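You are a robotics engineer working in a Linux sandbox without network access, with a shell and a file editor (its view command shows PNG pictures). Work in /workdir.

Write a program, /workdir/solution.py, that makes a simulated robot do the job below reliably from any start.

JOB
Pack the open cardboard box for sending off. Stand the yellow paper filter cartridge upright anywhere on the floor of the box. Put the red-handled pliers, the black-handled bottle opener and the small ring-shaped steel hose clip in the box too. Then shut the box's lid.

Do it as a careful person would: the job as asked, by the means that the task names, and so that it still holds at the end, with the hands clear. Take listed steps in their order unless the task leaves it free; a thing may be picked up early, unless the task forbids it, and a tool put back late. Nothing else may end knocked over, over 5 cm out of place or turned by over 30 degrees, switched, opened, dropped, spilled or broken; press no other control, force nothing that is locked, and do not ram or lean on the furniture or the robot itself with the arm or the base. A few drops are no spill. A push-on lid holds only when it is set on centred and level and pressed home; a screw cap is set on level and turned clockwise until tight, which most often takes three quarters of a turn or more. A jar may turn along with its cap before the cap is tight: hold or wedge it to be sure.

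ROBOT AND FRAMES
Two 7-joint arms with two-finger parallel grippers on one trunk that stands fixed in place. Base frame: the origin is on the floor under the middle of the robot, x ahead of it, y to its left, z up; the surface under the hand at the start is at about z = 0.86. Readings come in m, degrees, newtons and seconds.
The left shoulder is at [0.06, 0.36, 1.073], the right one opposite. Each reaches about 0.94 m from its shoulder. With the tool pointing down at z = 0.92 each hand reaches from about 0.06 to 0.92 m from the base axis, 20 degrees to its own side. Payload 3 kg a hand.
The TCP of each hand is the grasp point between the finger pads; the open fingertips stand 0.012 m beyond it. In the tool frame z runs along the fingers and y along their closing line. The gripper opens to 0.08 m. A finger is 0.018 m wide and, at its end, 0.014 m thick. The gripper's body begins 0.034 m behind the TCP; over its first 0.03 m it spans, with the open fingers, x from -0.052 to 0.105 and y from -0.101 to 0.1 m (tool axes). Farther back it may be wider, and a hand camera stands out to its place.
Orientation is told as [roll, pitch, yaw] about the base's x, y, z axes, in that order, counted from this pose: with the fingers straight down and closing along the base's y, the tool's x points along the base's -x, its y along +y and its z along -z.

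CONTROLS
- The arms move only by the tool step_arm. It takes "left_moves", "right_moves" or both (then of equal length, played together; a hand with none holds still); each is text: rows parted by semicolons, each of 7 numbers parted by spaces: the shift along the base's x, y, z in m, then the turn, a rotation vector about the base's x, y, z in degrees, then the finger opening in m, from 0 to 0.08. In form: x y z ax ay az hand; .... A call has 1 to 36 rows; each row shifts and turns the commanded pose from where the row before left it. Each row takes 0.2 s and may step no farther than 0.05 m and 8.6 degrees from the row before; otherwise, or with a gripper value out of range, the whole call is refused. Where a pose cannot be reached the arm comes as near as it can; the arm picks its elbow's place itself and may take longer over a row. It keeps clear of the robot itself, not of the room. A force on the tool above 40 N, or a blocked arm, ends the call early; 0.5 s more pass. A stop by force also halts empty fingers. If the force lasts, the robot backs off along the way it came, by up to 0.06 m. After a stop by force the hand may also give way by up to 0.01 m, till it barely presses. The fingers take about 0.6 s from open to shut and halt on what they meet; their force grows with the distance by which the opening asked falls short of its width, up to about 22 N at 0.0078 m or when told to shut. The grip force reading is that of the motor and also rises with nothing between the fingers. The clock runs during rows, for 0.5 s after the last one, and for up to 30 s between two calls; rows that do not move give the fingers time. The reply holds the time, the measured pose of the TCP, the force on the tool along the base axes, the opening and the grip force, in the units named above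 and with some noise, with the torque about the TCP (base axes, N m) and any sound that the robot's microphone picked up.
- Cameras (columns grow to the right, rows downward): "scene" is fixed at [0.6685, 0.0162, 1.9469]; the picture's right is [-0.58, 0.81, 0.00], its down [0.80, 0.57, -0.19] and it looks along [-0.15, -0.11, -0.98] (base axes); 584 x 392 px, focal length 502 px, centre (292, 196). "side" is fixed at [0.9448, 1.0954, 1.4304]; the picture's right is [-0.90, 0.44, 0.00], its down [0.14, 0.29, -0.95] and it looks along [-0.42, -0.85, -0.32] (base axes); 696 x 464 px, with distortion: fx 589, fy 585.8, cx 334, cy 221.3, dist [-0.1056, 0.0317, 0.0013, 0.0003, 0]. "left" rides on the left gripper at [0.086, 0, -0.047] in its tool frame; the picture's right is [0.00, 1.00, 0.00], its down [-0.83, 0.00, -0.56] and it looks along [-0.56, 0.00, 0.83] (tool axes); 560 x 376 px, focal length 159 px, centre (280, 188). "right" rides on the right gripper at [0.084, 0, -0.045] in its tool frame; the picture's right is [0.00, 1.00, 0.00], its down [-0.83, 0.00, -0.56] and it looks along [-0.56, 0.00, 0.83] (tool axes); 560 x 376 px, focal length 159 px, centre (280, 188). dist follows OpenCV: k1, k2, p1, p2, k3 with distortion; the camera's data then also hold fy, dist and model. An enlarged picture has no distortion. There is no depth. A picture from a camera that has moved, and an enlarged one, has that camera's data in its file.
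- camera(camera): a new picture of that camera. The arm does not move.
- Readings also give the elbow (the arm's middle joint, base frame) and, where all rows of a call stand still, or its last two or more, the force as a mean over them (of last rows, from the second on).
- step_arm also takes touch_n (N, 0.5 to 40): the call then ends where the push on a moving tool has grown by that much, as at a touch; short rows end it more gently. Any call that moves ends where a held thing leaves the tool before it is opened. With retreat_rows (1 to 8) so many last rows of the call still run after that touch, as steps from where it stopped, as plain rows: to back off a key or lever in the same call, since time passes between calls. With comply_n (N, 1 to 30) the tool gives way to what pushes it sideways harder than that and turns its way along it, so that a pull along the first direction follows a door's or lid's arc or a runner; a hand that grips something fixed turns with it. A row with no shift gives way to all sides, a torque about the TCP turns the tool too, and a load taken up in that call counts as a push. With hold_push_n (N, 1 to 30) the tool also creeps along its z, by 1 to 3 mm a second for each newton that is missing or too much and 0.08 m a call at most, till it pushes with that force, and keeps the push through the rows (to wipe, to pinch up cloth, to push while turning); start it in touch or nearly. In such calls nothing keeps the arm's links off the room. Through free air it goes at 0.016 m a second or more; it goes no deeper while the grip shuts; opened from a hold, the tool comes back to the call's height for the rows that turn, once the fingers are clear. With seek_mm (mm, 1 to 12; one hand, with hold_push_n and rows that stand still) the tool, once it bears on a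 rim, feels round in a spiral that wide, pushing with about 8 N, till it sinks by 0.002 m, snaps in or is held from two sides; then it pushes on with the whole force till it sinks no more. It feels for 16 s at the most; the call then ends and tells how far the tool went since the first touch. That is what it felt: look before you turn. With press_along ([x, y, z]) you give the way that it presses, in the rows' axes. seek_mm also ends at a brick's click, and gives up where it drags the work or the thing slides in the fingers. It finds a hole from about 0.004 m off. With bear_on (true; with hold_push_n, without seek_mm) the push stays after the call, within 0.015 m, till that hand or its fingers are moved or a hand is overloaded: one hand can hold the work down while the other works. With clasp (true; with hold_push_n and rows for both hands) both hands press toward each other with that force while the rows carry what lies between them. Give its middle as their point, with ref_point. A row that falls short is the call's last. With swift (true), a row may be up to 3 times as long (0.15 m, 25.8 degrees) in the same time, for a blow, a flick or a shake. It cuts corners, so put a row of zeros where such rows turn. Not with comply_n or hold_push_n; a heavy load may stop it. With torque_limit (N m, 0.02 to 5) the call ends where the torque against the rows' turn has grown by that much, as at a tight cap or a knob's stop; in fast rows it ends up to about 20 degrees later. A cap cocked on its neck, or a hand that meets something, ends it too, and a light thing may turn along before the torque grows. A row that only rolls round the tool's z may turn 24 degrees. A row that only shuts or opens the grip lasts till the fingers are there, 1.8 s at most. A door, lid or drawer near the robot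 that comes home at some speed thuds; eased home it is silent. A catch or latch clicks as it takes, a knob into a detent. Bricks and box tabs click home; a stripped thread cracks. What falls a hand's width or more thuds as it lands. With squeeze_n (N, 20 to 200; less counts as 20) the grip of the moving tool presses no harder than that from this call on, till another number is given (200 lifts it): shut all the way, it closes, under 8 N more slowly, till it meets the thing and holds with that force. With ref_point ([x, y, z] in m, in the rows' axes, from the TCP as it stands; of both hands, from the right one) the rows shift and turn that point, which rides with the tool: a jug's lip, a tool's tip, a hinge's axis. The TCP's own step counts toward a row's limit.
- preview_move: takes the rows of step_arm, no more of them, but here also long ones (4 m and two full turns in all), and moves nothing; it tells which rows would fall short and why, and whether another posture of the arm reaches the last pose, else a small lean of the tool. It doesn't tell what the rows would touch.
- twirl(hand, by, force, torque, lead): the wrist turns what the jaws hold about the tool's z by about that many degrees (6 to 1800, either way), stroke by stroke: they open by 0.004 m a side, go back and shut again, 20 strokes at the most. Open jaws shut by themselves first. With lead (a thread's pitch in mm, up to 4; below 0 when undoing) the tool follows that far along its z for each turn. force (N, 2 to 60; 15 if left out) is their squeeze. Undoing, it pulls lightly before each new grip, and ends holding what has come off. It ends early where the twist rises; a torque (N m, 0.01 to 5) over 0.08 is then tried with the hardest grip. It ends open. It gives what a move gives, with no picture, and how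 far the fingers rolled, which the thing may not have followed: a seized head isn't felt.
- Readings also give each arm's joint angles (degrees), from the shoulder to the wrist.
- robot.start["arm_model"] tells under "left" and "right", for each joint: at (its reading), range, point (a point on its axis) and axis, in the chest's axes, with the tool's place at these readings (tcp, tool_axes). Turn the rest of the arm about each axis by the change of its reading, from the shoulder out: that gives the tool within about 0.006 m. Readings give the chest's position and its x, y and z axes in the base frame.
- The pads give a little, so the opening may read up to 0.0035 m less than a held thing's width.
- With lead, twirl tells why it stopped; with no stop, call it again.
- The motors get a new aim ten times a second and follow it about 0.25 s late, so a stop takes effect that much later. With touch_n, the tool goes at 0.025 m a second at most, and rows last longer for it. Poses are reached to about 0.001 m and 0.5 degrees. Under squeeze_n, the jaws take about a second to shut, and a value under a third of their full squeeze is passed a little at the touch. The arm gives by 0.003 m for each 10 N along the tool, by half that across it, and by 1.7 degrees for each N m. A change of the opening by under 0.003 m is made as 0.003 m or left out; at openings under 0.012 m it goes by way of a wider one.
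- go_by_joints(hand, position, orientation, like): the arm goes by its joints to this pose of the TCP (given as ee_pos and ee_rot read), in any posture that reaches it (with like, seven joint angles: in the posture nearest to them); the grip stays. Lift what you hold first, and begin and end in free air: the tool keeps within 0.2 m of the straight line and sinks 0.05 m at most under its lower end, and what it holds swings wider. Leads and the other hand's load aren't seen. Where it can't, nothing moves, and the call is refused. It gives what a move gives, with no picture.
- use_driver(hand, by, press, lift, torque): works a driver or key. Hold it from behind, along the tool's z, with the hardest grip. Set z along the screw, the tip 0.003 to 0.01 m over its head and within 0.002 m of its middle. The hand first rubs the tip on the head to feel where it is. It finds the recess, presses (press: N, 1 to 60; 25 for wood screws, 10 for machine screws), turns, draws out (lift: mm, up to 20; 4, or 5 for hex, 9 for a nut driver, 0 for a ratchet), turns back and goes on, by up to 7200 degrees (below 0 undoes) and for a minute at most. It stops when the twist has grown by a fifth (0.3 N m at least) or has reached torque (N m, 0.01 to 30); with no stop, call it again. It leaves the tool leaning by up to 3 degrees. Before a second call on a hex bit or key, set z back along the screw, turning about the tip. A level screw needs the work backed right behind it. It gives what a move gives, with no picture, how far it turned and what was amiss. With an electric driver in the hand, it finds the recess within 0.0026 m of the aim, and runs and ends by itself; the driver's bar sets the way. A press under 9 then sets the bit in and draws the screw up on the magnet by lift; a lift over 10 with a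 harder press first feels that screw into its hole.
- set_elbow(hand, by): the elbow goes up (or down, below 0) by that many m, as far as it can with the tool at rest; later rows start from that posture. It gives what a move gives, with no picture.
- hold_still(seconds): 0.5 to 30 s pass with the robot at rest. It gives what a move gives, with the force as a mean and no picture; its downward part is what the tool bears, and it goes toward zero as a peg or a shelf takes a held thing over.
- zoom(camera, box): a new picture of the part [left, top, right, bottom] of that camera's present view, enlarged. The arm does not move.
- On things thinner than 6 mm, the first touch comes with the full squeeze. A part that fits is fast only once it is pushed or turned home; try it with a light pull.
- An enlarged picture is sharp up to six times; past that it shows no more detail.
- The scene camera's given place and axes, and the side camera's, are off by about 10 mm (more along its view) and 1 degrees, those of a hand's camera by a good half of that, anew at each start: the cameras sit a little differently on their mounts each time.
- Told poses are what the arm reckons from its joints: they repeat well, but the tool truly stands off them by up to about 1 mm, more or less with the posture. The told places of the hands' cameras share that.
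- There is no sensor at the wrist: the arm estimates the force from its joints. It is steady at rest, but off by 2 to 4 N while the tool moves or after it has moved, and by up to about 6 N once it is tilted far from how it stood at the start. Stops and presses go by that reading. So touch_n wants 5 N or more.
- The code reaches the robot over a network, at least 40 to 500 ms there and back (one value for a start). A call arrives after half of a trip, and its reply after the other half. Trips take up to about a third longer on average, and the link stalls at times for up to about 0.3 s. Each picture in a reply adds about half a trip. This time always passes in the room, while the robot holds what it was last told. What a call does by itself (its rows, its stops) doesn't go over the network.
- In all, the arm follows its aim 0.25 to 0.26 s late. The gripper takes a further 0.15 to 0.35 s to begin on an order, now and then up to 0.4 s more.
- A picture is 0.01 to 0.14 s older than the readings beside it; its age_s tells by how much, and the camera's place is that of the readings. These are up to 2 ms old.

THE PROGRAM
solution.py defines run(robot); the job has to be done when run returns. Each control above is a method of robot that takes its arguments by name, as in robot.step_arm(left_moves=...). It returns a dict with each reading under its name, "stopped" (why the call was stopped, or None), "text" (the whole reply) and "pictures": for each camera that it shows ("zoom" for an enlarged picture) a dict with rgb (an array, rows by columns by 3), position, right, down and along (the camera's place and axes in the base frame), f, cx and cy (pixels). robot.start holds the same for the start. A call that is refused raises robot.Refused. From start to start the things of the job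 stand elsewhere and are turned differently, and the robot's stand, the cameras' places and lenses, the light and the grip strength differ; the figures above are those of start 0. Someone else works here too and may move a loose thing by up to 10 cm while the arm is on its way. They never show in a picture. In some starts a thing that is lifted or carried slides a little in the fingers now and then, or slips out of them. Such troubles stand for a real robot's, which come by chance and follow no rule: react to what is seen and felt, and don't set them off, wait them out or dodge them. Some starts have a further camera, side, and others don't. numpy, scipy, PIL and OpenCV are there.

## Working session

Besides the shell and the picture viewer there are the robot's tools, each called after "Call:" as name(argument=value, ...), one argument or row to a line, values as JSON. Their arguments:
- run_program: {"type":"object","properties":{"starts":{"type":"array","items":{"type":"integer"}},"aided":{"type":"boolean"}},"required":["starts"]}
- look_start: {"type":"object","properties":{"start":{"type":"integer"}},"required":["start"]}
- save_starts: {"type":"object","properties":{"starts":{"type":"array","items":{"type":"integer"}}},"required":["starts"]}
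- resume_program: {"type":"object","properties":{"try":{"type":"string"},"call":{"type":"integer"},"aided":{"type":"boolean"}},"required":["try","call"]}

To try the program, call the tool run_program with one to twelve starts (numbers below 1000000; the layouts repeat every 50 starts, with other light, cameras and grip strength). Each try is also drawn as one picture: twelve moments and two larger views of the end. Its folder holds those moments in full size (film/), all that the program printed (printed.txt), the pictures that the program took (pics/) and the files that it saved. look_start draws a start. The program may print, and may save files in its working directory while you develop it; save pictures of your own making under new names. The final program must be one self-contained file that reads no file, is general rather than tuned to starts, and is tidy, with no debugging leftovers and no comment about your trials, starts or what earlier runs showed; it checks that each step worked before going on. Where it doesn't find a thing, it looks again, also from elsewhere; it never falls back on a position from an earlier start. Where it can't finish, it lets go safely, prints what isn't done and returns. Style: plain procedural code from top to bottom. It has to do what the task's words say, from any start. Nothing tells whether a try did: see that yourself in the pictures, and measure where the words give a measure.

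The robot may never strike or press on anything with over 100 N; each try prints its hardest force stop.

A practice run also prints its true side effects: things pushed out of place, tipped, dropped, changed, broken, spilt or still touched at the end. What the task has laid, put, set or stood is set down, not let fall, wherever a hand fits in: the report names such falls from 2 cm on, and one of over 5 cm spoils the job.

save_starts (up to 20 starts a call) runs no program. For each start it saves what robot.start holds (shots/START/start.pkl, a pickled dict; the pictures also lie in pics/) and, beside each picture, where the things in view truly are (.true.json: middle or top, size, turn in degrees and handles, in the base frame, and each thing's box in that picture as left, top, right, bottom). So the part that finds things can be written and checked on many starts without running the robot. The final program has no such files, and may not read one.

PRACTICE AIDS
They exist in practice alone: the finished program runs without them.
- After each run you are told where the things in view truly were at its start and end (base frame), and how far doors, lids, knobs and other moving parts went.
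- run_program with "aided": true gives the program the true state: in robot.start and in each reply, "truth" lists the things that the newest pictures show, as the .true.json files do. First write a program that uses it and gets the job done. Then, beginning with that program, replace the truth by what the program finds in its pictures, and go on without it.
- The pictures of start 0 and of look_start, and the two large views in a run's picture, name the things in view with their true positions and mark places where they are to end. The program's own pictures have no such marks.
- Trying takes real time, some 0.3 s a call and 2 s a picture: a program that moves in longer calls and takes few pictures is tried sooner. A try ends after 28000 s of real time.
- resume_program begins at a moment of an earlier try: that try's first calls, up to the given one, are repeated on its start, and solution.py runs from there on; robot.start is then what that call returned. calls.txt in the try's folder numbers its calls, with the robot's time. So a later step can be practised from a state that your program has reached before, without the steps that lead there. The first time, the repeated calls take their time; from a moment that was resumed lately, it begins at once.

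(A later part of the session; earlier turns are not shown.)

```bash
cd /workdir && cat src/h_job.py
```

```text
# ---------------------------------------------------------------- packing

def spin_between(before, now):
    """How far a thing has turned, where that matters to the fingers."""
    return wrap(now['yaw'] - before['yaw']) * (now['name'] not in ROUND or has_fallen(now))


def has_moved(before, now):
    return (np.linalg.norm(now['at'] - before['at']) > 0.008 or now['lying'] != before['lying']
            or abs(now.get('spread', 0) - before.get('spread', 0)) > 4 or abs(spin_between(before, now)) > 10)


def approach(world, name, detour):
    """Bring the open fingers close over a thing, planning anew until it is seen where it was thought to be.

    It is measured from the hover, and seen to be still there just before the fingers go round it.
    Once a search has found it in the same place, the close looks are no longer needed.
    """
    confirmed = False
    for _ in range(6):
        before = world['things'][name]
        plan = plan_move(world, before, detour)
        hand = plan['hand']
        world['room'] = None if plan['direct'] else room_map(look_from(world, hand, (0.55, 0.07 * SIDE[hand], 1.27, 0))[0])
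        travel(world, hand, plan['hover'], plan['opening'])
        if note(world, close_look(world, hand, before)) or confirmed:
            now = world['things'][name]
            change = compose((now['at'], turn(Z, spin_between(before, now))), (-before['at'], np.eye(3)))
            plan.update({key: compose(change, plan[key]) for key in ('hover', 'near', 'pose')})
            if has_moved(before, now) or pick_gap(world, hand, plan, obstacles(world, name)) < 0.002:
                continue
            if not go_in(world, hand, [plan['hover'], plan['near']], 0.01):
                last = close_look(world, hand, now)
                if confirmed or (last['score'] > 0.3 and np.linalg.norm(last['at'] - now['at']) < 0.016):
                    return plan
        forget(world, name)
        search(world, name)
        confirmed = not has_moved(before, world['things'][name])
    raise Failed(f'the {name} does not stay in its place')


def take(world, plan):
    """Go the rest of the way down, grip the thing, check its width and lift it."""
    hand, name = plan['hand'], plan['name']
    forget(world, name)
    if go_in(world, hand, [plan['pose']], 0.01):
        raise Failed(f'the fingers met something on their way to the {name}')
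    set_opening(world, hand, SHUT)
    if abs(opening_of(world, hand) - plan['grip']['width']) > 0.007:
        set_opening(world, hand, plan['opening'])
        raise Failed(f'the grip on the {name} failed')
    world['held'] = dict(plan, grip=dict(plan['grip'], width=opening_of(world, hand)))
    world['asked'][hand] = opening_of(world, hand) - SQUEEZE
    back_out(world)


def release(world, ground):
    """Note where the thing is, ease the grip so that it slides down the pads, open just enough and back out."""
    hand, name = world['held']['hand'], world['held']['name']
    world['things'][name], world['held'] = held_thing(world, ground), None
    for opening in opening_of(world, hand) + np.array([0.001, PLAY]):
        set_opening(world, hand, opening)
    back_out(world)


def lower_and_release(world, pose, ground):
    """Lower the held thing to the pose, or till it touches just short of that, and let go."""
    hand, name = world['held']['hand'], world['held']['name']
    follow(world, hand, [shifted(pose, HOVER * Z)], 0.015)
    if not go_in(world, hand, [shifted(pose, 0.012 * Z)], 0.01):
        follow(world, hand, [shifted(pose, -0.0007 * Z)], 0.003, touch_n=TOUCH)
    if tool_pose(world, hand)[0][2] > pose[0][2] + 0.012:
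        world['unreached'].append((hand, pose))
        raise Failed(f'the {name} met something on its way down')
    release(world, ground)


def set_down(world):
    """Set the held thing down on free bench, or else where it was taken from."""
    held = world['held']
    pose = (best_set_down(world, held)[1] if world['room'] is not None else None) or held['pose']
    travel(world, held['hand'], shifted(pose, HOVER * Z))
    lower_and_release(world, pose, FLOOR if over_box(world['box'], pose[0]) else BENCH)


def packing_pose(world, spot):
    held = world['held']
    cost, pose, spot = best_packing(world, held['hand'], held['name'], held['grip'], [spot])
    if cost >= BARRED:
        raise Failed(f"there is no room for the {held['name']} in the box")
    return pose, spot


def put_in_box(world):
    """Carry the held thing over the box, measure the box from there, put the thing in and look at the result."""
    hand, name = world['held']['hand'], world['held']['name']
    pose, spot = packing_pose(world, world['held']['spot'])
    travel(world, hand, shifted(pose, 0.1 * Z))
    if name not in ROUND and abs(opening_of(world, hand) - world['held']['grip']['width']) > 0.0008:
        raise Failed(f'the {name} slid in the fingers')
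    recheck_box(world, look(world, hand))
    lower_and_release(world, packing_pose(world, spot)[0], FLOOR)
    check_contents(world)


def unpacked(world):
    """The things that are not in the box, or not upright if they have to be."""
    packed = [name for name, thing in world['things'].items() if is_inside(thing) and not (name == 'filter' and thing['lying'])]
    return [name for name in HEIGHT if name not in packed]


def next_thing(world):
    """The first thing that is not packed; before the pliers, the filter if it stands in their way and can be moved."""
    name = unpacked(world)[0]
    if name == 'pliers':
        slot = [world['side'] * SLOTS['filter'][0], SLOTS['filter'][1]]
        if np.linalg.norm(to_box(world['box'], world['things']['filter']['at'])[:2] - slot) > 0.018:
            if move_cost(world, 'filter') < 6:
                return 'filter'
            world['side'] = choose_side(world)
    return name


def pack(world):
    """Put the things in the box one by one, going over what went wrong."""
    detours, setbacks = dict.fromkeys(HEIGHT, DETOUR), collections.Counter()
    for _ in range(50):
        try:
            if world['held']:
                set_down(world)
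            if world['box']['score'] < BOX_FITS:
                measure_box(world)
            if not unpacked(world):
                return
            name = next_thing(world)
            if name not in world['things']:
                search(world, name)
                continue
            take(world, approach(world, name, detours[name]))
            if world['held']['direct']:
                put_in_box(world)
            else:
                detours[name] *= 2
                set_down(world)
        except Failed as trouble:
            print(trouble)
            setbacks[str(trouble)] += 1
            if setbacks[str(trouble)] >= (2 if isinstance(trouble, Missing) else 7):
                raise
    raise Failed('too many attempts went wrong')


# ---------------------------------------------------------------- shutting the lid

def pushing_poses(world, hand, points):
    """Poses of the upright hand, its fingers side by side along the hinge, at points in the box's frame."""
    ways = [[(from_box(world['box'], point), tool_axes(world['box']['yaw'] + facing)) for point in points]
            for facing in (90, -90)]
    return min(ways, key=lambda way: max(abs(twist(world, hand, pose)) for pose in way))


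def behind_edge(lid):
    """Where the TCP is when the side of the fingers meets the lid's free edge."""
    return lid_edge(lid) + CARD / 2 * card_direction(lid + 90) + [0, 0.0095, 0.006]


def on_lid(lid):
    """Where the TCP is when the fingertips meet the lid's outside."""
    return HINGE + (LID - 0.014) * card_direction(lid) + CARD / 2 * card_direction(lid + 90) + [0, 0.009, 0.012]


def push_along(world, points, leave, **options):
    """Come down with shut fingers to the first point, push along the rest, and leave by this shift."""
    hand = box_hand(world)
    way = pushing_poses(world, hand, points)
    travel(world, hand, within_reach(world, hand, shifted(way[0], 0.06 * Z)), SHUT)
    follow(world, hand, way[:1], 0.015)
    stopped = follow(world, hand, way[1:], 0.006, **options)
    reached = tool_pose(world, hand)
    away = shifted(reached, box_frame(world['box'])[1] @ leave)
    follow(world, hand, [away, within_reach(world, hand, shifted(away, 0.06 * Z))], 0.015)
    return stopped, to_box(world['box'], reached[0])


def raise_lid(world):
    """Push the lid from behind till it stands nearly upright."""
    lid = world['box']['lid']
    push_along(world, [behind_edge(lid) + 0.015 * Y] + [behind_edge(a) for a in spaced(lid, 100, 3)], 0.01 * Y, touch_n=15)
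    world['box']['lid'] = 100.0


def fold_flap(world):
    """Press the flap's edge down along its arc to its stop."""
    box = world['box']
    tips = [lid_edge(box['lid']) + (FLAP - 0.003) * card_direction(box['lid'] - a) + 0.0135 * Z
            for a in spaced(min(box['flap'], 90), FLAP_TUCKED + 12, 5)]
    push_along(world, [tips[0] + 0.012 * Z] + tips, 0.01 * Z, touch_n=TOUCH)
    box['flap'] = FLAP_TUCKED


def lower_lid(world):
    """Push the lid over and down till it lies on the box."""
    lid = world['box']['lid']
    points = [behind_edge(lid) + 0.015 * Y] + [behind_edge(a) for a in spaced(lid, 85, 3)] if lid > 85 else [on_lid(lid + 6)]
    push_along(world, points + [on_lid(a) for a in spaced(min(lid, 80), -1, 3)], 0.01 * Z, touch_n=15)
    world['box']['lid'] = 0.0


def shut_lid(world):
    for _ in range(10):
        try:
            measure_box(world)
            box = world['box']
            if box['lid'] < 3:
                return
            if box['lid'] > 107:
                raise_lid(world)
            elif box['flap'] < 88 and box['lid'] > 60:
                fold_flap(world)
            else:
                lower_lid(world)
        except Failed as trouble:
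            print(trouble)
    raise Failed('the lid would not shut')


# ---------------------------------------------------------------- the job

def let_go(world):
    """Lower what is still held straight down till it touches, and let go of it."""
    hand = world['held']['hand']
    pose = tool_pose(world, hand)
    go_in(world, hand, [shifted(pose, (BENCH + 0.016 - pose[0][2]) * Z)], 0.01)
    release(world, BENCH)


def run(robot):
    world = new_world(robot)
    try:
        survey(world)
        world['side'] = choose_side(world)
        pack(world)
        shut_lid(world)
        print('The box is packed and shut.')
    except (Failed, robot.Refused) as trouble:
        print(f"Stopped: {trouble}. Not packed: {', '.join(unpacked(world)) or 'nothing'}. The lid is not shut.")
    for step in (set_down, let_go):
        with contextlib.suppress(Failed, robot.Refused):
            if world['held']:
                step(world)
    for hand in SIDE:
        with contextlib.suppress(Failed, robot.Refused):
            park(world, [hand])
```

```bash
cd /workdir && cat src/a_head.py src/f_moves.py src/g_survey.py
```

```text
"""Pack a filter cartridge, pliers, a bottle opener and a hose clip into a box and shut its lid.

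The hand cameras are calibrated on the bench top, then the box and the things are found by
fitting their shapes to pictures. Each thing is looked at again just before it is gripped and
checked after it is put down. What no arm can take all the way is handed on by way of the bench.
Lengths are in m and angles in degrees. A pose is a pair (position, rotation matrix).
"""
import collections
import contextlib
import itertools

import cv2
import numpy as np
from scipy.optimize import least_squares, minimize
from scipy.spatial.transform import Rotation

X, Y, Z = np.eye(3)
BENCH = 0.86

# The box, in its own frame: x along the hinge, y toward the hinge, z as in the base frame.
BOX_X, BOX_BACK, BOX_FRONT = 0.118, 0.0715, -0.074
INNER_X, INNER_Y, INNER_FRONT = 0.115, 0.0685, -0.07
FLOOR, FRONT_RIM, RIM = BENCH + 0.002, BENCH + 0.058, BENCH + 0.062
HINGE = np.array([0, 0.0714, BENCH + 0.064])
LID, FLAP, CARD = 0.1385, 0.036, 0.003
LID_X, FLAP_ROOT_X, FLAP_EDGE_X = 0.1145, 0.108, 0.096
FLAP_TUCKED = 100.0

FILTER_RADIUS, FILTER_HEIGHT = 0.022, 0.05
CLIP_RADIUS = 0.0205


class Failed(Exception):
    """A step that did not work."""


class Missing(Failed):
    """A search that found nothing."""


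# ---------------------------------------------------------------- geometry

def turn(axis, degrees):
    return Rotation.from_rotvec(np.asarray(axis, float) * np.radians(degrees)).as_matrix()


def heading(degrees):
    return np.array([np.cos(np.radians(degrees)), np.sin(np.radians(degrees)), 0.0])


def bearing(vector):
    return np.degrees(np.arctan2(vector[1], vector[0]))


def wrap(degrees, period=360):
    return (degrees + period / 2) % period - period / 2


def lattice(*axes):
    """All points of a grid, one to a row."""
    return np.stack(np.meshgrid(*axes, indexing='ij'), -1).reshape(-1, len(axes))


def spaced(start, end, step):
    return np.linspace(start, end, int(np.ceil(np.linalg.norm(np.subtract(end, start)) / step)) + 1)


def compose(outer, inner):
    return outer[0] + outer[1] @ inner[0], outer[1] @ inner[1]


def inverse(pose):
    return -pose[1].T @ pose[0], pose[1].T


def shifted(pose, shift):
    return pose[0] + shift, pose[1]


def placed(pose, points):
    return np.asarray(points) @ pose[1].T + pose[0]


def box_frame(box):
    return np.array([box['x'], box['y'], 0]), turn(Z, box['yaw'])


def from_box(box, points):
    return placed(box_frame(box), points)


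def to_box(box, points):
    return placed(inverse(box_frame(box)), points)


def over_box(box, points, margin=0.0):
    return (np.abs(to_box(box, points)[..., :2]) < [INNER_X - margin, INNER_Y - margin]).all(-1)


def card_direction(degrees):
    """The way, in the box's frame, that a card points which is raised so far from lying shut."""
    return np.array([0, -np.cos(np.radians(degrees)), np.sin(np.radians(degrees))])


def lid_edge(lid):
    return HINGE + LID * card_direction(lid)


def flap_edge(lid, flap):
    return lid_edge(lid) + FLAP * card_direction(lid - flap)


# ---------------------------------------------------------------- moving and looking

TOUCH = 7
LOWEST_CARRY = 0.94
# A held thing is gripped only so far, so that the fingers don't snap shut and flick it away if it slips.
SQUEEZE = 0.0085


def tool_pose(world, hand):
    readings = world['readings']
    axes = Rotation.from_euler('xyz', readings[f'{hand}_ee_rot'], degrees=True).as_matrix() @ DOWN
    return np.array(readings[f'{hand}_ee_pos']), axes


def opening_of(world, hand):
    return world['readings'][f'{hand}_opening']


def holding(world, hand):
    return world['held'] is not None and world['held']['hand'] == hand


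def load_prisms(world, hand, pose):
    held = world['held']
    return thing_prisms(held['name'], compose(pose, inverse(held['grip']['pose']))) if holding(world, hand) else []


def held_thing(world, ground):
    """The held thing as it would be on the ground level under the hand."""
    held = world['held']
    at, axes = compose(tool_pose(world, held['hand']), inverse(held['grip']['pose']))
    tipped = held['name'] == 'filter' and axes[2, 2] < 0.5
    at = at + tipped * FILTER_HEIGHT / 2 * axes[:, 2]
    yaw, lying = (bearing(axes[:, 2]) * tipped, tipped) if held['name'] == 'filter' else (bearing(axes[:, 0]), held['lying'])
    return {'name': held['name'], 'at': np.append(at[:2], ground), 'yaw': yaw, 'lying': lying, 'score': 1.0}


def check_held(world, hand):
    held, stopped = world['held'], world['readings']['stopped'] or ''
    if holding(world, hand) and ('left the tool' in stopped or opening_of(world, hand) < held['grip']['width'] - 0.6 * SQUEEZE):
        world['last seen'][held['name']], world['held'] = held_thing(world, BENCH), None
        raise Failed(f"the {held['name']} slipped out of the fingers")


def set_opening(world, hand, opening):
    world['asked'][hand] = min(opening, OPEN)
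    for _ in range(3):
        world['readings'] = world['robot'].step_arm(**{f'{hand}_moves': f"0 0 0 0 0 0 {world['asked'][hand]:.4f}"})
        if not world['readings']['stopped']:
            break


def follow(world, hand, way, step, **options):
    """Move through the poses in steps no longer than this; tells why the arm stopped early, if it did."""
    rows = []
    for start, end in itertools.pairwise([tool_pose(world, hand)] + way):
        change = np.append(end[0] - start[0], np.degrees(Rotation.from_matrix(end[1] @ start[1].T).as_rotvec()))
        count = int(np.ceil(max(np.linalg.norm(change[:3]) / step, np.linalg.norm(change[3:]) / 8, 1)))
        rows += [' '.join(f'{value:.5f}' for value in (*change / count, world['asked'][hand]))] * count
    for first in range(0, len(rows), 36):
        moves = {f'{hand}_moves': ';'.join(rows[first:first + 36])}
        if f'{hand} hand would fall short' in world['robot'].preview_move(**moves):
            world['unreached'].append((hand, way[-1]))
            raise Failed(f'the {hand} arm cannot reach a pose')
        world['readings'] = world['robot'].step_arm(**moves, **options)
        check_held(world, hand)
        if world['readings']['stopped']:
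            return world['readings']['stopped']
    return None


def go_in(world, hand, way, step):
    """Feel the way into a tight place, noting where it began; tells why the arm stopped early, if it did."""
    world['way out'] = world['way out'] or (hand, tool_pose(world, hand))
    return follow(world, hand, way, step, touch_n=TOUCH)


def back_out(world):
    """Leave a tight place, with the fingers as they are."""
    if world['way out']:
        hand, pose = world['way out']
        follow(world, hand, [pose], 0.015)
        world['way out'] = None


def keep_elbow_up(world, hand):
    """Raise the elbow where it has drifted to one side."""
    shoulder = world['shoulder'][hand]
    across = heading(bearing(tool_pose(world, hand)[0] - shoulder) + 90)
    if abs((world['readings'][f'{hand}_elbow'] - shoulder) @ across) > 0.06:
        world['readings'] = world['robot'].set_elbow(hand=hand, by=0.2)


def within_reach(world, hand, pose):
    """The pose, drawn toward the shoulder as far as is needed to reach it."""
    inward = 0.004 * heading(bearing(world['shoulder'][hand] - pose[0]))
    while stretch(world, hand, pose) > MOST_STRETCH:
        pose = shifted(pose, inward)
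    return pose


def route(world, hand, start, goal, level):
    """Poses that lead up to the level, across and down, with the last joint staying within its range."""
    first, last = (np.hstack([pose[0], twist(world, hand, pose), yaw_and_lean(pose[1])[1]]) for pose in (start, goal))
    high_first, high_last = first.copy(), last.copy()
    high_first[2], high_last[2] = max(first[2], level), max(last[2], level)
    way = []
    for a, b in itertools.pairwise([first, high_first, high_last, last]):
        count = int(np.ceil(max(np.linalg.norm((b - a)[:3]) / 0.03, np.linalg.norm((b - a)[3:]) / 6)))
        for values in np.linspace(a, b, count + 1)[1:]:
            yaw = values[3] + bearing(values[:3] - world['shoulder'][hand]) - 45 * SIDE[hand]
            way.append(within_reach(world, hand, (values[:3], tool_axes(yaw, values[4:]))))
    return way


def cross_over(world, hand, goal, opening):
    """Go to a pose by the lowest way that is clear; empty fingers take this opening."""
    back_out(world)
    held = world['held'] if holding(world, hand) else None
    points = obstacles(world)
    width = opening_of(world, hand) if held else max(opening, opening_of(world, hand))

    def room(pose):
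        return min(arm_gap(world, hand, pose, width, points), gap(load_prisms(world, hand, pose), points))

    start = tool_pose(world, hand)
    wanted = min(0.025, room(start), room(goal)) - 0.003
    levels = list(np.arange(LOWEST_CARRY, 1.25, 0.03))
    if np.linalg.norm(goal[0] - start[0]) < 0.03:
        levels.insert(0, 0)
    best = (-np.inf, None)
    for level in levels:
        way = route(world, hand, start, goal, level)
        best = max(best, (min(map(room, way), default=AMPLE), way), key=lambda pair: pair[0])
        if best[0] >= wanted:
            break
    if best[0] < min(wanted, 0.003):
        world['unreached'].append((hand, goal))
        raise Failed(f'the {hand} arm has no clear way')
    if not held:
        world['asked'][hand] = opening
    stopped = follow(world, hand, best[1], 0.016 if held else 0.04)
    if stopped:
        raise Failed(f'the {hand} arm stopped on its way: {stopped}')
    keep_elbow_up(world, hand)


def park(world, hands):
    """Take those of these hands that are over the bench up and out to their own sides."""
    for hand in sorted(world['out'] & set(hands)):
        cross_over(world, hand, (np.array([0.4, 0.56 * SIDE[hand], 1.25]), tool_axes(0)), OPEN)
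        world['out'].remove(hand)


def travel(world, hand, goal, opening=OPEN):
    """Go to a pose, with the other arm out of the way."""
    park(world, set(SIDE) - {hand})
    world['out'].add(hand)
    cross_over(world, hand, goal, opening)


def look(world, hand, points=None):
    """A picture from a hand's camera, with the parts that block its view; with points, enlarged to hold just these."""
    pose = tool_pose(world, hand)
    if points is None:
        pic = world['robot'].camera(camera=hand)['pictures'][hand]
    else:
        lens = world['lens'][hand]
        position, axes = compose(pose, lens['mount'])
        pixels = project(dict(lens, position=position, right=axes[:, 0], down=axes[:, 1], along=axes[:, 2]), points)
        size = np.array(lens['rgb'].shape[1::-1])
        low = np.clip(pixels.min(0) - 4, 0, size - 60)
        high = np.clip(pixels.max(0) + 4, low + 60, size)
        pic = world['robot'].zoom(camera=hand, box=[int(value) for value in (*low, *high)])['pictures']['zoom']
    prisms = finger_prisms(pose, opening_of(world, hand)) + moved(pose, HAND[:3]) + load_prisms(world, hand, pose)
    blind = [placed((middle, axes), lattice(*[[-1, 1]] * 3) * (half + [radius, radius, 0] + 0.003))
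             for middle, axes, half, radius in prisms]
    return dict(balanced(remount(pic, world['mounting'][hand]), world['gains'][hand]), blind=blind)


def corners(area, z=BENCH + 0.01):
    return lattice(area[:2], area[2:], [z])


def nearest_hand(world, point):
    return min(SIDE, key=lambda hand: np.linalg.norm(world['shoulder'][hand] - point))


def go_and_face(world, hand, target, turned_by, slant, distance):
    """Put the upright hand where its camera sees the target from so far and so much off the vertical."""
    yaw = bearing(target - world['shoulder'][hand]) + turned_by
    eye = target + distance * (np.cos(np.radians(slant)) * Z - np.sin(np.radians(slant)) * heading(yaw))
    pose = shifted((eye, tool_axes(yaw)), -tool_axes(yaw) @ world['lens'][hand]['mount'][0])
    travel(world, hand, within_reach(world, hand, pose))

# ---------------------------------------------------------------- keeping track of the box and the things

# Places (x, y, z, yaw) from which the left hand looks over the bench; the right hand's are their mirror images.
STATIONS = [(0.55, 0.38, 1.27, 0), (0.55, 0.0, 1.26, 0), (0.6, 0.14, 1.21, -90)]
MORE_STATIONS = [(0.56, 0.3, 1.2, 75), (0.45, 0.1, 1.2, -40), (0.68, 0.2, 1.17, -150), (0.42, 0.3, 1.2, -70)]
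LIKELY = {'filter': 0.45, 'pliers': 0.55, 'opener': 0.5, 'clip': 0.55}
SURE = 0.75
BOX_FITS = 0.8


def new_world(robot):
    start = robot.start
    world = {'robot': robot, 'readings': start, 'asked': dict.fromkeys(SIDE, OPEN), 'out': set(SIDE), 'way out': None,
             'unreached': [], 'box': None, 'side': 1, 'things': {}, 'held': None, 'last seen': {}, 'room': None,
             'first views': {}, 'box without clip': None,
             'shoulder': {}, 'lens': {}, 'mounting': dict.fromkeys(SIDE, np.zeros(6)), 'gains': dict.fromkeys(SIDE, np.ones(3))}
    for hand in SIDE:
        pic = start['pictures'][hand]
        world['shoulder'][hand] = np.add(start['chest position'], start['arm_model'][hand]['point'][0])
        world['lens'][hand] = dict(pic, mount=compose(inverse(tool_pose(world, hand)), (pic['position'], camera_axes(pic))))
    return world


def look_from(world, hand, station):
    """A wide picture from a station, then four enlarged ones, and the area of the bench that these show."""
    x, y, z, yaw = station
    pose = np.array([x, y * SIDE[hand], z]), tool_axes(yaw * SIDE[hand])
    travel(world, hand, within_reach(world, hand, pose))
    under = tool_pose(world, hand)[0] * [1, 1, 0], turn(Z, yaw * SIDE[hand])
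    tiles = [placed(under, corners(around(middle, 0.12))) for middle in lattice([-0.09, 0.15], [-0.115, 0.115])]
    low, high = np.min(tiles, (0, 1)), np.max(tiles, (0, 1))
    return [look(world, hand)] + [look(world, hand, tile) for tile in tiles], (low[0], high[0], low[1], high[1])


def calibrated_views(world, hand):
    """Look from the stations until the hand's camera is calibrated; gives the corrected views."""
    views = [look_from(world, hand, station) for station in STATIONS[:-1]]
    world['gains'][hand] = grey_gains([pics[0] for pics, _ in views])
    views = [([balanced(pic, world['gains'][hand]) for pic in pics], area) for pics, area in views]
    for station in STATIONS[-1:] + MORE_STATIONS:
        views.append(look_from(world, hand, station))
        error, count = mounting_error([pics for pics, _ in views], (0.33, 0.95, *sorted([-0.3 * SIDE[hand], 0.6 * SIDE[hand]])))
        if count >= 60:
            break
    world['mounting'][hand] = error
    views = [([remount(pic, error) for pic in pics], area) for pics, area in views]
    world['first views'].update({(hand, station): pics for station, (pics, _) in zip(STATIONS, views)})
    return views


def is_inside(thing):
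    return thing['at'][2] > (BENCH + FLOOR) / 2


def on_bench(world, name, pics, area):
    """The best match for a thing on the bench."""
    thing = find_filter(pics, area, BENCH) if name == 'filter' else find_flat(name, pics, area, BENCH)
    if name == 'pliers' and 0.25 < thing['score'] < SURE:
        thing = best_match([thing] + [find_flat(name, pics, area, BENCH, spread) for spread in (3, 6, 9, 12, 16, 20)])
    return dict(thing, score=0.0) if thing['score'] and over_box(world['box'], thing['at']) else thing


def in_box(world, name, pic):
    """The best match for a thing in the box."""
    box = world['box']
    others = [thing for thing in world['things'].values() if is_inside(thing) and thing['name'] != name]
    if name == 'clip':
        return find_clip_in_box(pic, box, others, world['box without clip'])
    thing = find_flat(name, [pic], floor_area(box), FLOOR, free=free_floor(box, others * (name == 'opener')))
    if name == 'filter' and thing['score'] < SURE:
        thing = find_filter([pic], floor_area(box), FLOOR)
    return thing if thing['score'] and over_box(box, thing['at']) else dict(thing, score=0.0)


def close_look(world, hand, thing):
    """The best match for a thing that is thought to be under the hand."""
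    name = thing['name']
    pic = look(world, hand, corners(around(thing['at'], 0.08 if name in ROUND else 0.12)))
    if is_inside(thing):
        return in_box(world, name, pic)
    match = on_bench(world, name, [pic], around(thing['at'], 0.18))
    if name == 'filter' and match['score'] < SURE and not thing['lying']:
        bore = find_flat(name, [pic], around(thing['at'], 0.035), BENCH)
        return bore if bore['score'] > SURE else match
    return thing if name == 'clip' and has_fallen(thing) and match['score'] < LIKELY[name] else match


def clip_from_above(world, hand, spot):
    """The best match for the clip, flat or on edge, from straight above a spot of the bench."""
    go_and_face(world, hand, spot, 0, 0, 0.25)
    pic = look(world, hand, corners(around(spot, 0.07)))
    flat = on_bench(world, 'clip', [pic], around(spot, 0.07))
    if flat['score'] > LIKELY['clip']:
        return flat
    return dict(find_flat('clip on edge', [pic], around(spot, 0.04), BENCH), name='clip', lying=False)


def accept_box(world, box):
    """Take a new measurement of the box, with what is in it riding along; a poor fit puts the box in doubt."""
    if box['score'] < BOX_FITS:
        world['box']['score'] = 0.0
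        raise Failed('the box is not as it was last seen')
    for thing in filter(is_inside, world['things'].values()):
        thing['at'] = from_box(box, to_box(world['box'], thing['at']))
        thing['yaw'] += (box['yaw'] - world['box']['yaw']) * thing['lying']
    world['box'] = box


def recheck_box(world, pic):
    """Measure the box's place in one picture. If it has been pushed away, its lid may have turned too."""
    box = refine_box([pic], world['box'])
    pushed = np.linalg.norm(box_frame(box)[0] - box_frame(world['box'])[0]) > 0.012
    accept_box(world, dict(box, score=0.0) if pushed else box)


def locate_box(world, pics):
    """Find the box in wide pictures, taking more of them until it fits."""
    guess = world['box'] or {'lid': 125.0, 'flap': 60.0}
    for station in STATIONS + MORE_STATIONS:
        box = find_box(pics, guess['lid'], guess['flap']) if len(pics) > 2 else {'score': 0.0}
        if box['score'] > BOX_FITS:
            accept_box(world, box)
            return
        pics.append(look_from(world, 'right', station)[0][0])
    raise Failed('the box was not found')


def box_hand(world):
    return nearest_hand(world, box_frame(world['box'])[0])


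def measure_box(world):
    """Measure the box's place and the angles of its lid and flap from two sides."""
    if world['box']['score'] < BOX_FITS:
        locate_box(world, [])
    hand, box, pics = box_hand(world), world['box'], []
    ends = np.vstack([lattice([0], [BOX_FRONT, BOX_BACK], [BENCH, RIM]), lid_edge(90), lid_edge(box['lid']),
                      flap_edge(box['lid'], box['flap'])])
    bounds = (ends[:, None] + lattice([-BOX_X - 0.02, BOX_X + 0.02], [-0.02, 0.02], [0])).reshape(-1, 3)
    for turned_by in (-50, 50):
        go_and_face(world, hand, from_box(box, [0, 0.03, 0.95]), turned_by, 22, 0.37)
        pics.append(look(world, hand, from_box(box, bounds)))
    accept_box(world, refine_box_and_lid(pics, box))


def look_into_box(world, turned_by=0):
    """A picture of the box's floor from above; the box's place is measured in it anew."""
    hand, box = box_hand(world), world['box']
    go_and_face(world, hand, from_box(box, [0, 0, FLOOR]), turned_by, 7, 0.35)
    pic = look(world, hand, from_box(box, lattice([-0.14, 0.14], [-0.095, 0.095], [RIM])))
    recheck_box(world, pic)
    if not turned_by and 'clip' in world['things'] and not is_inside(world['things']['clip']):
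        world['box without clip'] = pic
    return pic


def survey(world):
    views = {hand: calibrated_views(world, hand) for hand in SIDE}
    locate_box(world, [pics[0] for pics, _ in views['right'] + views['left'][1:]])
    for name in HEIGHT:
        for pics, area in views['left'] + views['right']:
            thing = on_bench(world, name, pics[1:], area)
            if thing['score'] > world['things'].get(name, {'score': LIKELY[name]})['score']:
                world['things'][name] = thing
            if thing['score'] > SURE:
                break
    measure_box(world)


def forget(world, name):
    world['last seen'][name] = world['things'].pop(name)


def note(world, thing):
    """Take a match for the thing if it is good enough. A filter that has fallen over points away from where it stood."""
    name = thing['name']
    if thing['score'] < LIKELY[name]:
        return False
    before = world['things'].get(name) or world['last seen'].get(name)
    if name == 'filter' and thing['lying'] and before:
        top = before['yaw'] if before['lying'] else bearing(thing['at'] - before['at'])
        thing['yaw'] = top + wrap(thing['yaw'] - top, 180)
    world['things'][name] = thing
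    return True


def found_near(world, name, spot):
    hand, area = nearest_hand(world, spot), around(spot, 0.19)
    go_and_face(world, hand, np.append(spot[:2], BENCH), 0, 25, 0.35)
    return note(world, on_bench(world, name, [look(world, hand, corners(area))], area))


def found_in_box(world, name):
    return any(note(world, in_box(world, name, look_into_box(world, turned_by))) for turned_by in (0, 60))


def found_on_bench(world, name):
    """Look from all stations. A clip that doesn't lie flat shows as a gleam that wasn't there at first."""
    for hand, station in [*itertools.product(SIDE, STATIONS), *itertools.product(SIDE, MORE_STATIONS)]:
        with contextlib.suppress(Failed):
            pics, area = look_from(world, hand, station)
            if note(world, on_bench(world, name, pics[1:], area)):
                return True
            if name == 'clip' and station in STATIONS:
                spot, strength = fresh_steel(pics[1:], world['first views'][hand, station][1:], area, world['box'])
                if strength > 0.4 and note(world, clip_from_above(world, hand, spot)):
                    return True
    return False


def search(world, name):
    """Look for a thing where it was last seen, then all over the bench and in the box."""
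    last = world['last seen'].get(name)
    if last and found_near(world, name, last['at']):
        return
    if last and over_box(world['box'], last['at'], -0.03) and found_in_box(world, name):
        return
    if found_on_bench(world, name) or found_in_box(world, name):
        return
    if name == 'filter' or not last or not over_box(world['box'], last['at']):
        raise Missing(f'the {name} was not found')
    print(f'the {name} went into the box and is nowhere on the bench, so it must lie covered')
    world['things'][name] = dict(last, at=np.append(last['at'][:2], FLOOR), score=0.0)


def check_contents(world):
    """Look into the box for all that was seen or put in it."""
    pic = look_into_box(world)
    for name in HEIGHT:
        thing = world['things'].get(name)
        if thing and is_inside(thing) and thing['score'] and not note(world, in_box(world, name, pic)):
            forget(world, name)
```

```bash
cd /workdir && cat dev/t_rel.py dev/brief.sh; python3 dev/t_rel.py pliers 020 021 2>&1 | tail -40; ls runs | tail -20
```

```text
exec(open('/workdir/dev/load.py').read())
import re
name=sys.argv[1]
for run in sys.argv[2:]:
    D=pickle.load(open(f'/workdir/runs/{run}/rec.pkl','rb')); T=D['track']
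    for h in SIDE:
        for (c0,a),(c1,b),(c2,e) in zip(T,T[1:],T[2:]):
            if a[h+'_grasp_force']>8 and b[h+'_grasp_force']<5 and a[h+'_ee_pos'][2]<.93 and not 'left the' in (b['stopped'] or ''):
                tr=lambda r:{NM.get(t['name'],t['name']+(' floor' if 'top' in t else '')):t for t in r.get('truth') or []}
                A,B=tr(a),tr(b)
                if name in A and np.linalg.norm(np.array(A[name]['centre'])-a[h+'_ee_pos'])<.04:
                    near=[r for r in D['rec'] if r['call']>=c0 and 'cardboard box floor' in r['truth']][0]['truth']
                    f=near['cardboard box floor']; box=dict(x=f['top'][0],y=f['top'][1],yaw=f['yaw'],lid=near['cardboard box lid']['now'],flap=59)
                    if not over_box(box,np.array(a[h+'_ee_pos'])): continue
                    pose=np.array(a[h+'_ee_pos']),Rotation.from_euler('xyz',a[h+'_ee_rot'],degrees=True).as_matrix()@DOWN
                    Bp=np.ascontiguousarray(box_points(box).T); n=len(Bp.T)-len(lid_section(box['lid'],59))*78-(len(lid_section(box['lid'],59))-15)*78
                    walls=Bp[:,:n]; loc=to_box(box,walls.T); 
                    lid=from_box(box,(lid_section(box['lid'],59)[:,None]+.0015*card_direction(box['lid']-90)+spaced(-INNER_X,INNER_X,.003)[:,None]*X).reshape(-1,3)).T
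                    g=lambda P:gap(moved(pose,HAND),np.ascontiguousarray(P))*1e3
                    print(run,h[0],'tcp',np.round(to_box(box,pose[0])*1e3-[0,0,862],1),'thing z %.0f->%.0f tilt %s'%(A[name]['centre'][2]*1e3-862,(B.get(name) or near[name])['centre'][2]*1e3-862,A[name]['tilt']),'gap front %.1f back %.1f lid %.1f'%(g(walls[:,loc[:,1]<0]),g(walls[:,loc[:,1]>0]),g(lid)),'F',a[h+'_contact_force'],(a['stopped'] or '')[27:70])
#!/bin/bash
# events only
for r in "$@"; do echo "== $r"; grep -v "refine_box\|mounting_error\|in_box\|elbow\|push_along\|^\[4[0-9] \|STOPPED.*as much\|heard" runs/$r/log.txt | sed 's/stopped in row //; s/; the commanded.*//; s/ lid 13.*//; s/ direct / /' | cut -c1-125; done
Traceback (most recent call last):
  File "/workdir/dev/t_rel.py", line 5, in <module>
    D=pickle.load(open(f'/workdir/runs/{run}/rec.pkl','rb')); T=D['track']
                  ~~~~^^^^^^^^^^^^^^^^^^^^^^^^^^^^^^^^^^^^^
FileNotFoundError: [Errno 2] No such file or directory: '/workdir/runs/020/rec.pkl'
017_start20
017_start21
017_start22
017_start23
017_start24
017_start25
018_start20
019_start7
020_start0
020_start16
020_start20
020_start22
020_start26
020_start27
020_start28
020_start29
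021_start70
021_start76
021_start77
021_start79
```

```bash
cd /workdir && python3 dev/t_rel.py pliers $(ls runs | grep '^02[01]') 2>&1 | tail -40; python3 dev/t_rel.py opener $(ls runs | grep '^02[01]') 2>&1 | tail -40; cat dev/tr.py
```

```text
020_start0 l tcp [ 3.9 -9.3 34.5] thing z 27->8 tilt 6 gap front 1.5 back 15.2 lid 3.0 F [0.6, -1.7, 0.6] 
020_start16 r tcp [ -2.1 -10.3  34.7] thing z 28->8 tilt 5 gap front 2.2 back 15.0 lid 3.0 F [2.2, 0.9, 4.8] 
020_start20 l tcp [ -6.8 -14.6  33.9] thing z 30->8 tilt 7 gap front 1.3 back 15.5 lid 6.3 F [1.8, 1.1, 5.4] 
020_start22 r tcp [ -2.  -12.6  33.5] thing z 28->8 tilt 6 gap front 1.3 back 14.0 lid 4.8 F [-2.1, -1.4, 3.4] 
020_start26 r tcp [ -2.6 -12.9  33.3] thing z 28->8 tilt 5 gap front 1.6 back 13.1 lid 3.7 F [1.0, 1.5, -0.5] 
020_start27 r tcp [ -2.4 -11.9  33.3] thing z 27->8 tilt 5 gap front 1.7 back 13.1 lid 2.9 F [0.9, 1.0, -1.4] d): the force on the tool passed its limit 
020_start28 r tcp [ -1.2 -13.6  33.5] thing z 28->8 tilt 6 gap front 1.0 back 14.5 lid 5.8 F [-1.9, -0.3, 3.6] 
020_start29 r tcp [  1.8 -12.3  33.8] thing z 30->8 tilt 9 gap front 1.3 back 14.7 lid 4.8 F [-1.5, -0.4, 3.8] 
021_start70 r tcp [  2.4 -11.2  34.8] thing z 30->8 tilt 7 gap front 1.7 back 16.1 lid 4.8 F [1.1, 0.3, -0.7] 
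021_start76 r tcp [  0.9 -10.   35.2] thing z 31->8 tilt 6 gap front 2.4 back 15.5 lid 3.3 F [-0.9, 1.7, 0.9] 
021_start77 r tcp [  1.5 -12.8  34.9] thing z 30->8 tilt 6 gap front 2.1 back 15.7 lid 5.3 F [1.5, -1.1, -0.6] 
021_start79 r tcp [  2.2 -12.1  35.6] thing z 29->8 tilt 7 gap front 2.2 back 17.1 lid 5.8 F [0.1, 0.4, -2.8] 
020_start0 r tcp [-52.3 -22.2  32. ] thing z 28->13 tilt 6 gap front 1.8 back 13.7 lid 7.7 F [-0.5, -0.7, 1.7] 
020_start16 r tcp [-50.3 -21.1  32.5] thing z 30->14 tilt 5 gap front 3.0 back 13.0 lid 5.8 F [-0.4, -0.2, 2.3] 
020_start20 l tcp [ 46.1 -20.9  32.9] thing z 29->17 tilt 5 gap front 2.6 back 14.4 lid 7.1 F [0.7, -0.6, 0.1] 
020_start22 r tcp [ 48.2 -19.3  32.5] thing z 29->14 tilt 5 gap front 1.9 back 13.7 lid 6.0 F [-0.1, 0.4, 1.3] 
020_start26 r tcp [ 51.5 -21.5  32. ] thing z 29->14 tilt 12 gap front 1.8 back 12.9 lid 6.6 F [0.9, -1.3, 0.3] 
020_start26 r tcp [ 27.5 -21.8  37.9] thing z 15->14 tilt 11 gap front 17.9 back 10.7 lid 7.2 F [0.7, -0.4, -0.2] 
020_start27 r tcp [ 53.9 -20.9  32.2] thing z 29->14 tilt 5 gap front 2.3 back 13.0 lid 6.1 F [-1.1, 2.3, 0.3] 
020_start27 r tcp [35.3 -6.1 38.2] thing z 14->14 tilt 20 gap front 18.2 back 18.2 lid 27.9 F [1.5, 2.4, 1.7] 
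020_start28 r tcp [ 47.1 -19.4  32.8] thing z 30->19 tilt 5 gap front 2.9 back 13.4 lid 5.4 F [1.2, 1.0, 1.6] 
020_start29 r tcp [ 50.4 -20.2  32. ] thing z 29->19 tilt 12 gap front 1.8 back 13.0 lid 5.8 F [0.1, -0.7, 0.5] 
021_start70 l tcp [ 48.2 -19.6  34.7] thing z 31->14 tilt 5 gap front 4.5 back 15.4 lid 6.5 F [0.2, -1.2, 0.7] 
021_start76 r tcp [ 46.5 -19.6  35.2] thing z 32->14 tilt 12 gap front 4.9 back 15.9 lid 7.1 F [-0.5, -0.3, 2.3] 
021_start77 r tcp [ 51.3 -19.7  34.9] thing z 32->14 tilt 12 gap front 4.6 back 15.9 lid 7.1 F [1.9, -0.1, 0.3] 
021_start79 r tcp [-49.7 -21.6  34.6] thing z 30->14 tilt 5 gap front 5.2 back 14.9 lid 7.6 F [-0.1, -1.1, -1.7] 
import pickle,sys,numpy as np
np.set_printoptions(suppress=True,linewidth=200,precision=4)
D=pickle.load(open(f'/workdir/runs/{sys.argv[1]}/rec.pkl','rb')); h=sys.argv[2]
for c,r in D['track']:
    if int(sys.argv[3])<=c<=int(sys.argv[4]): print(c,r['time_s'],r[h+'_ee_pos'],r[h+'_ee_rot'],'F',r[h+'_contact_force'],'T',r[h+'_wrist_torque'],'op',r[h+'_opening'],r[h+'_grasp_force'],(r['stopped'] or '')[:50])
```

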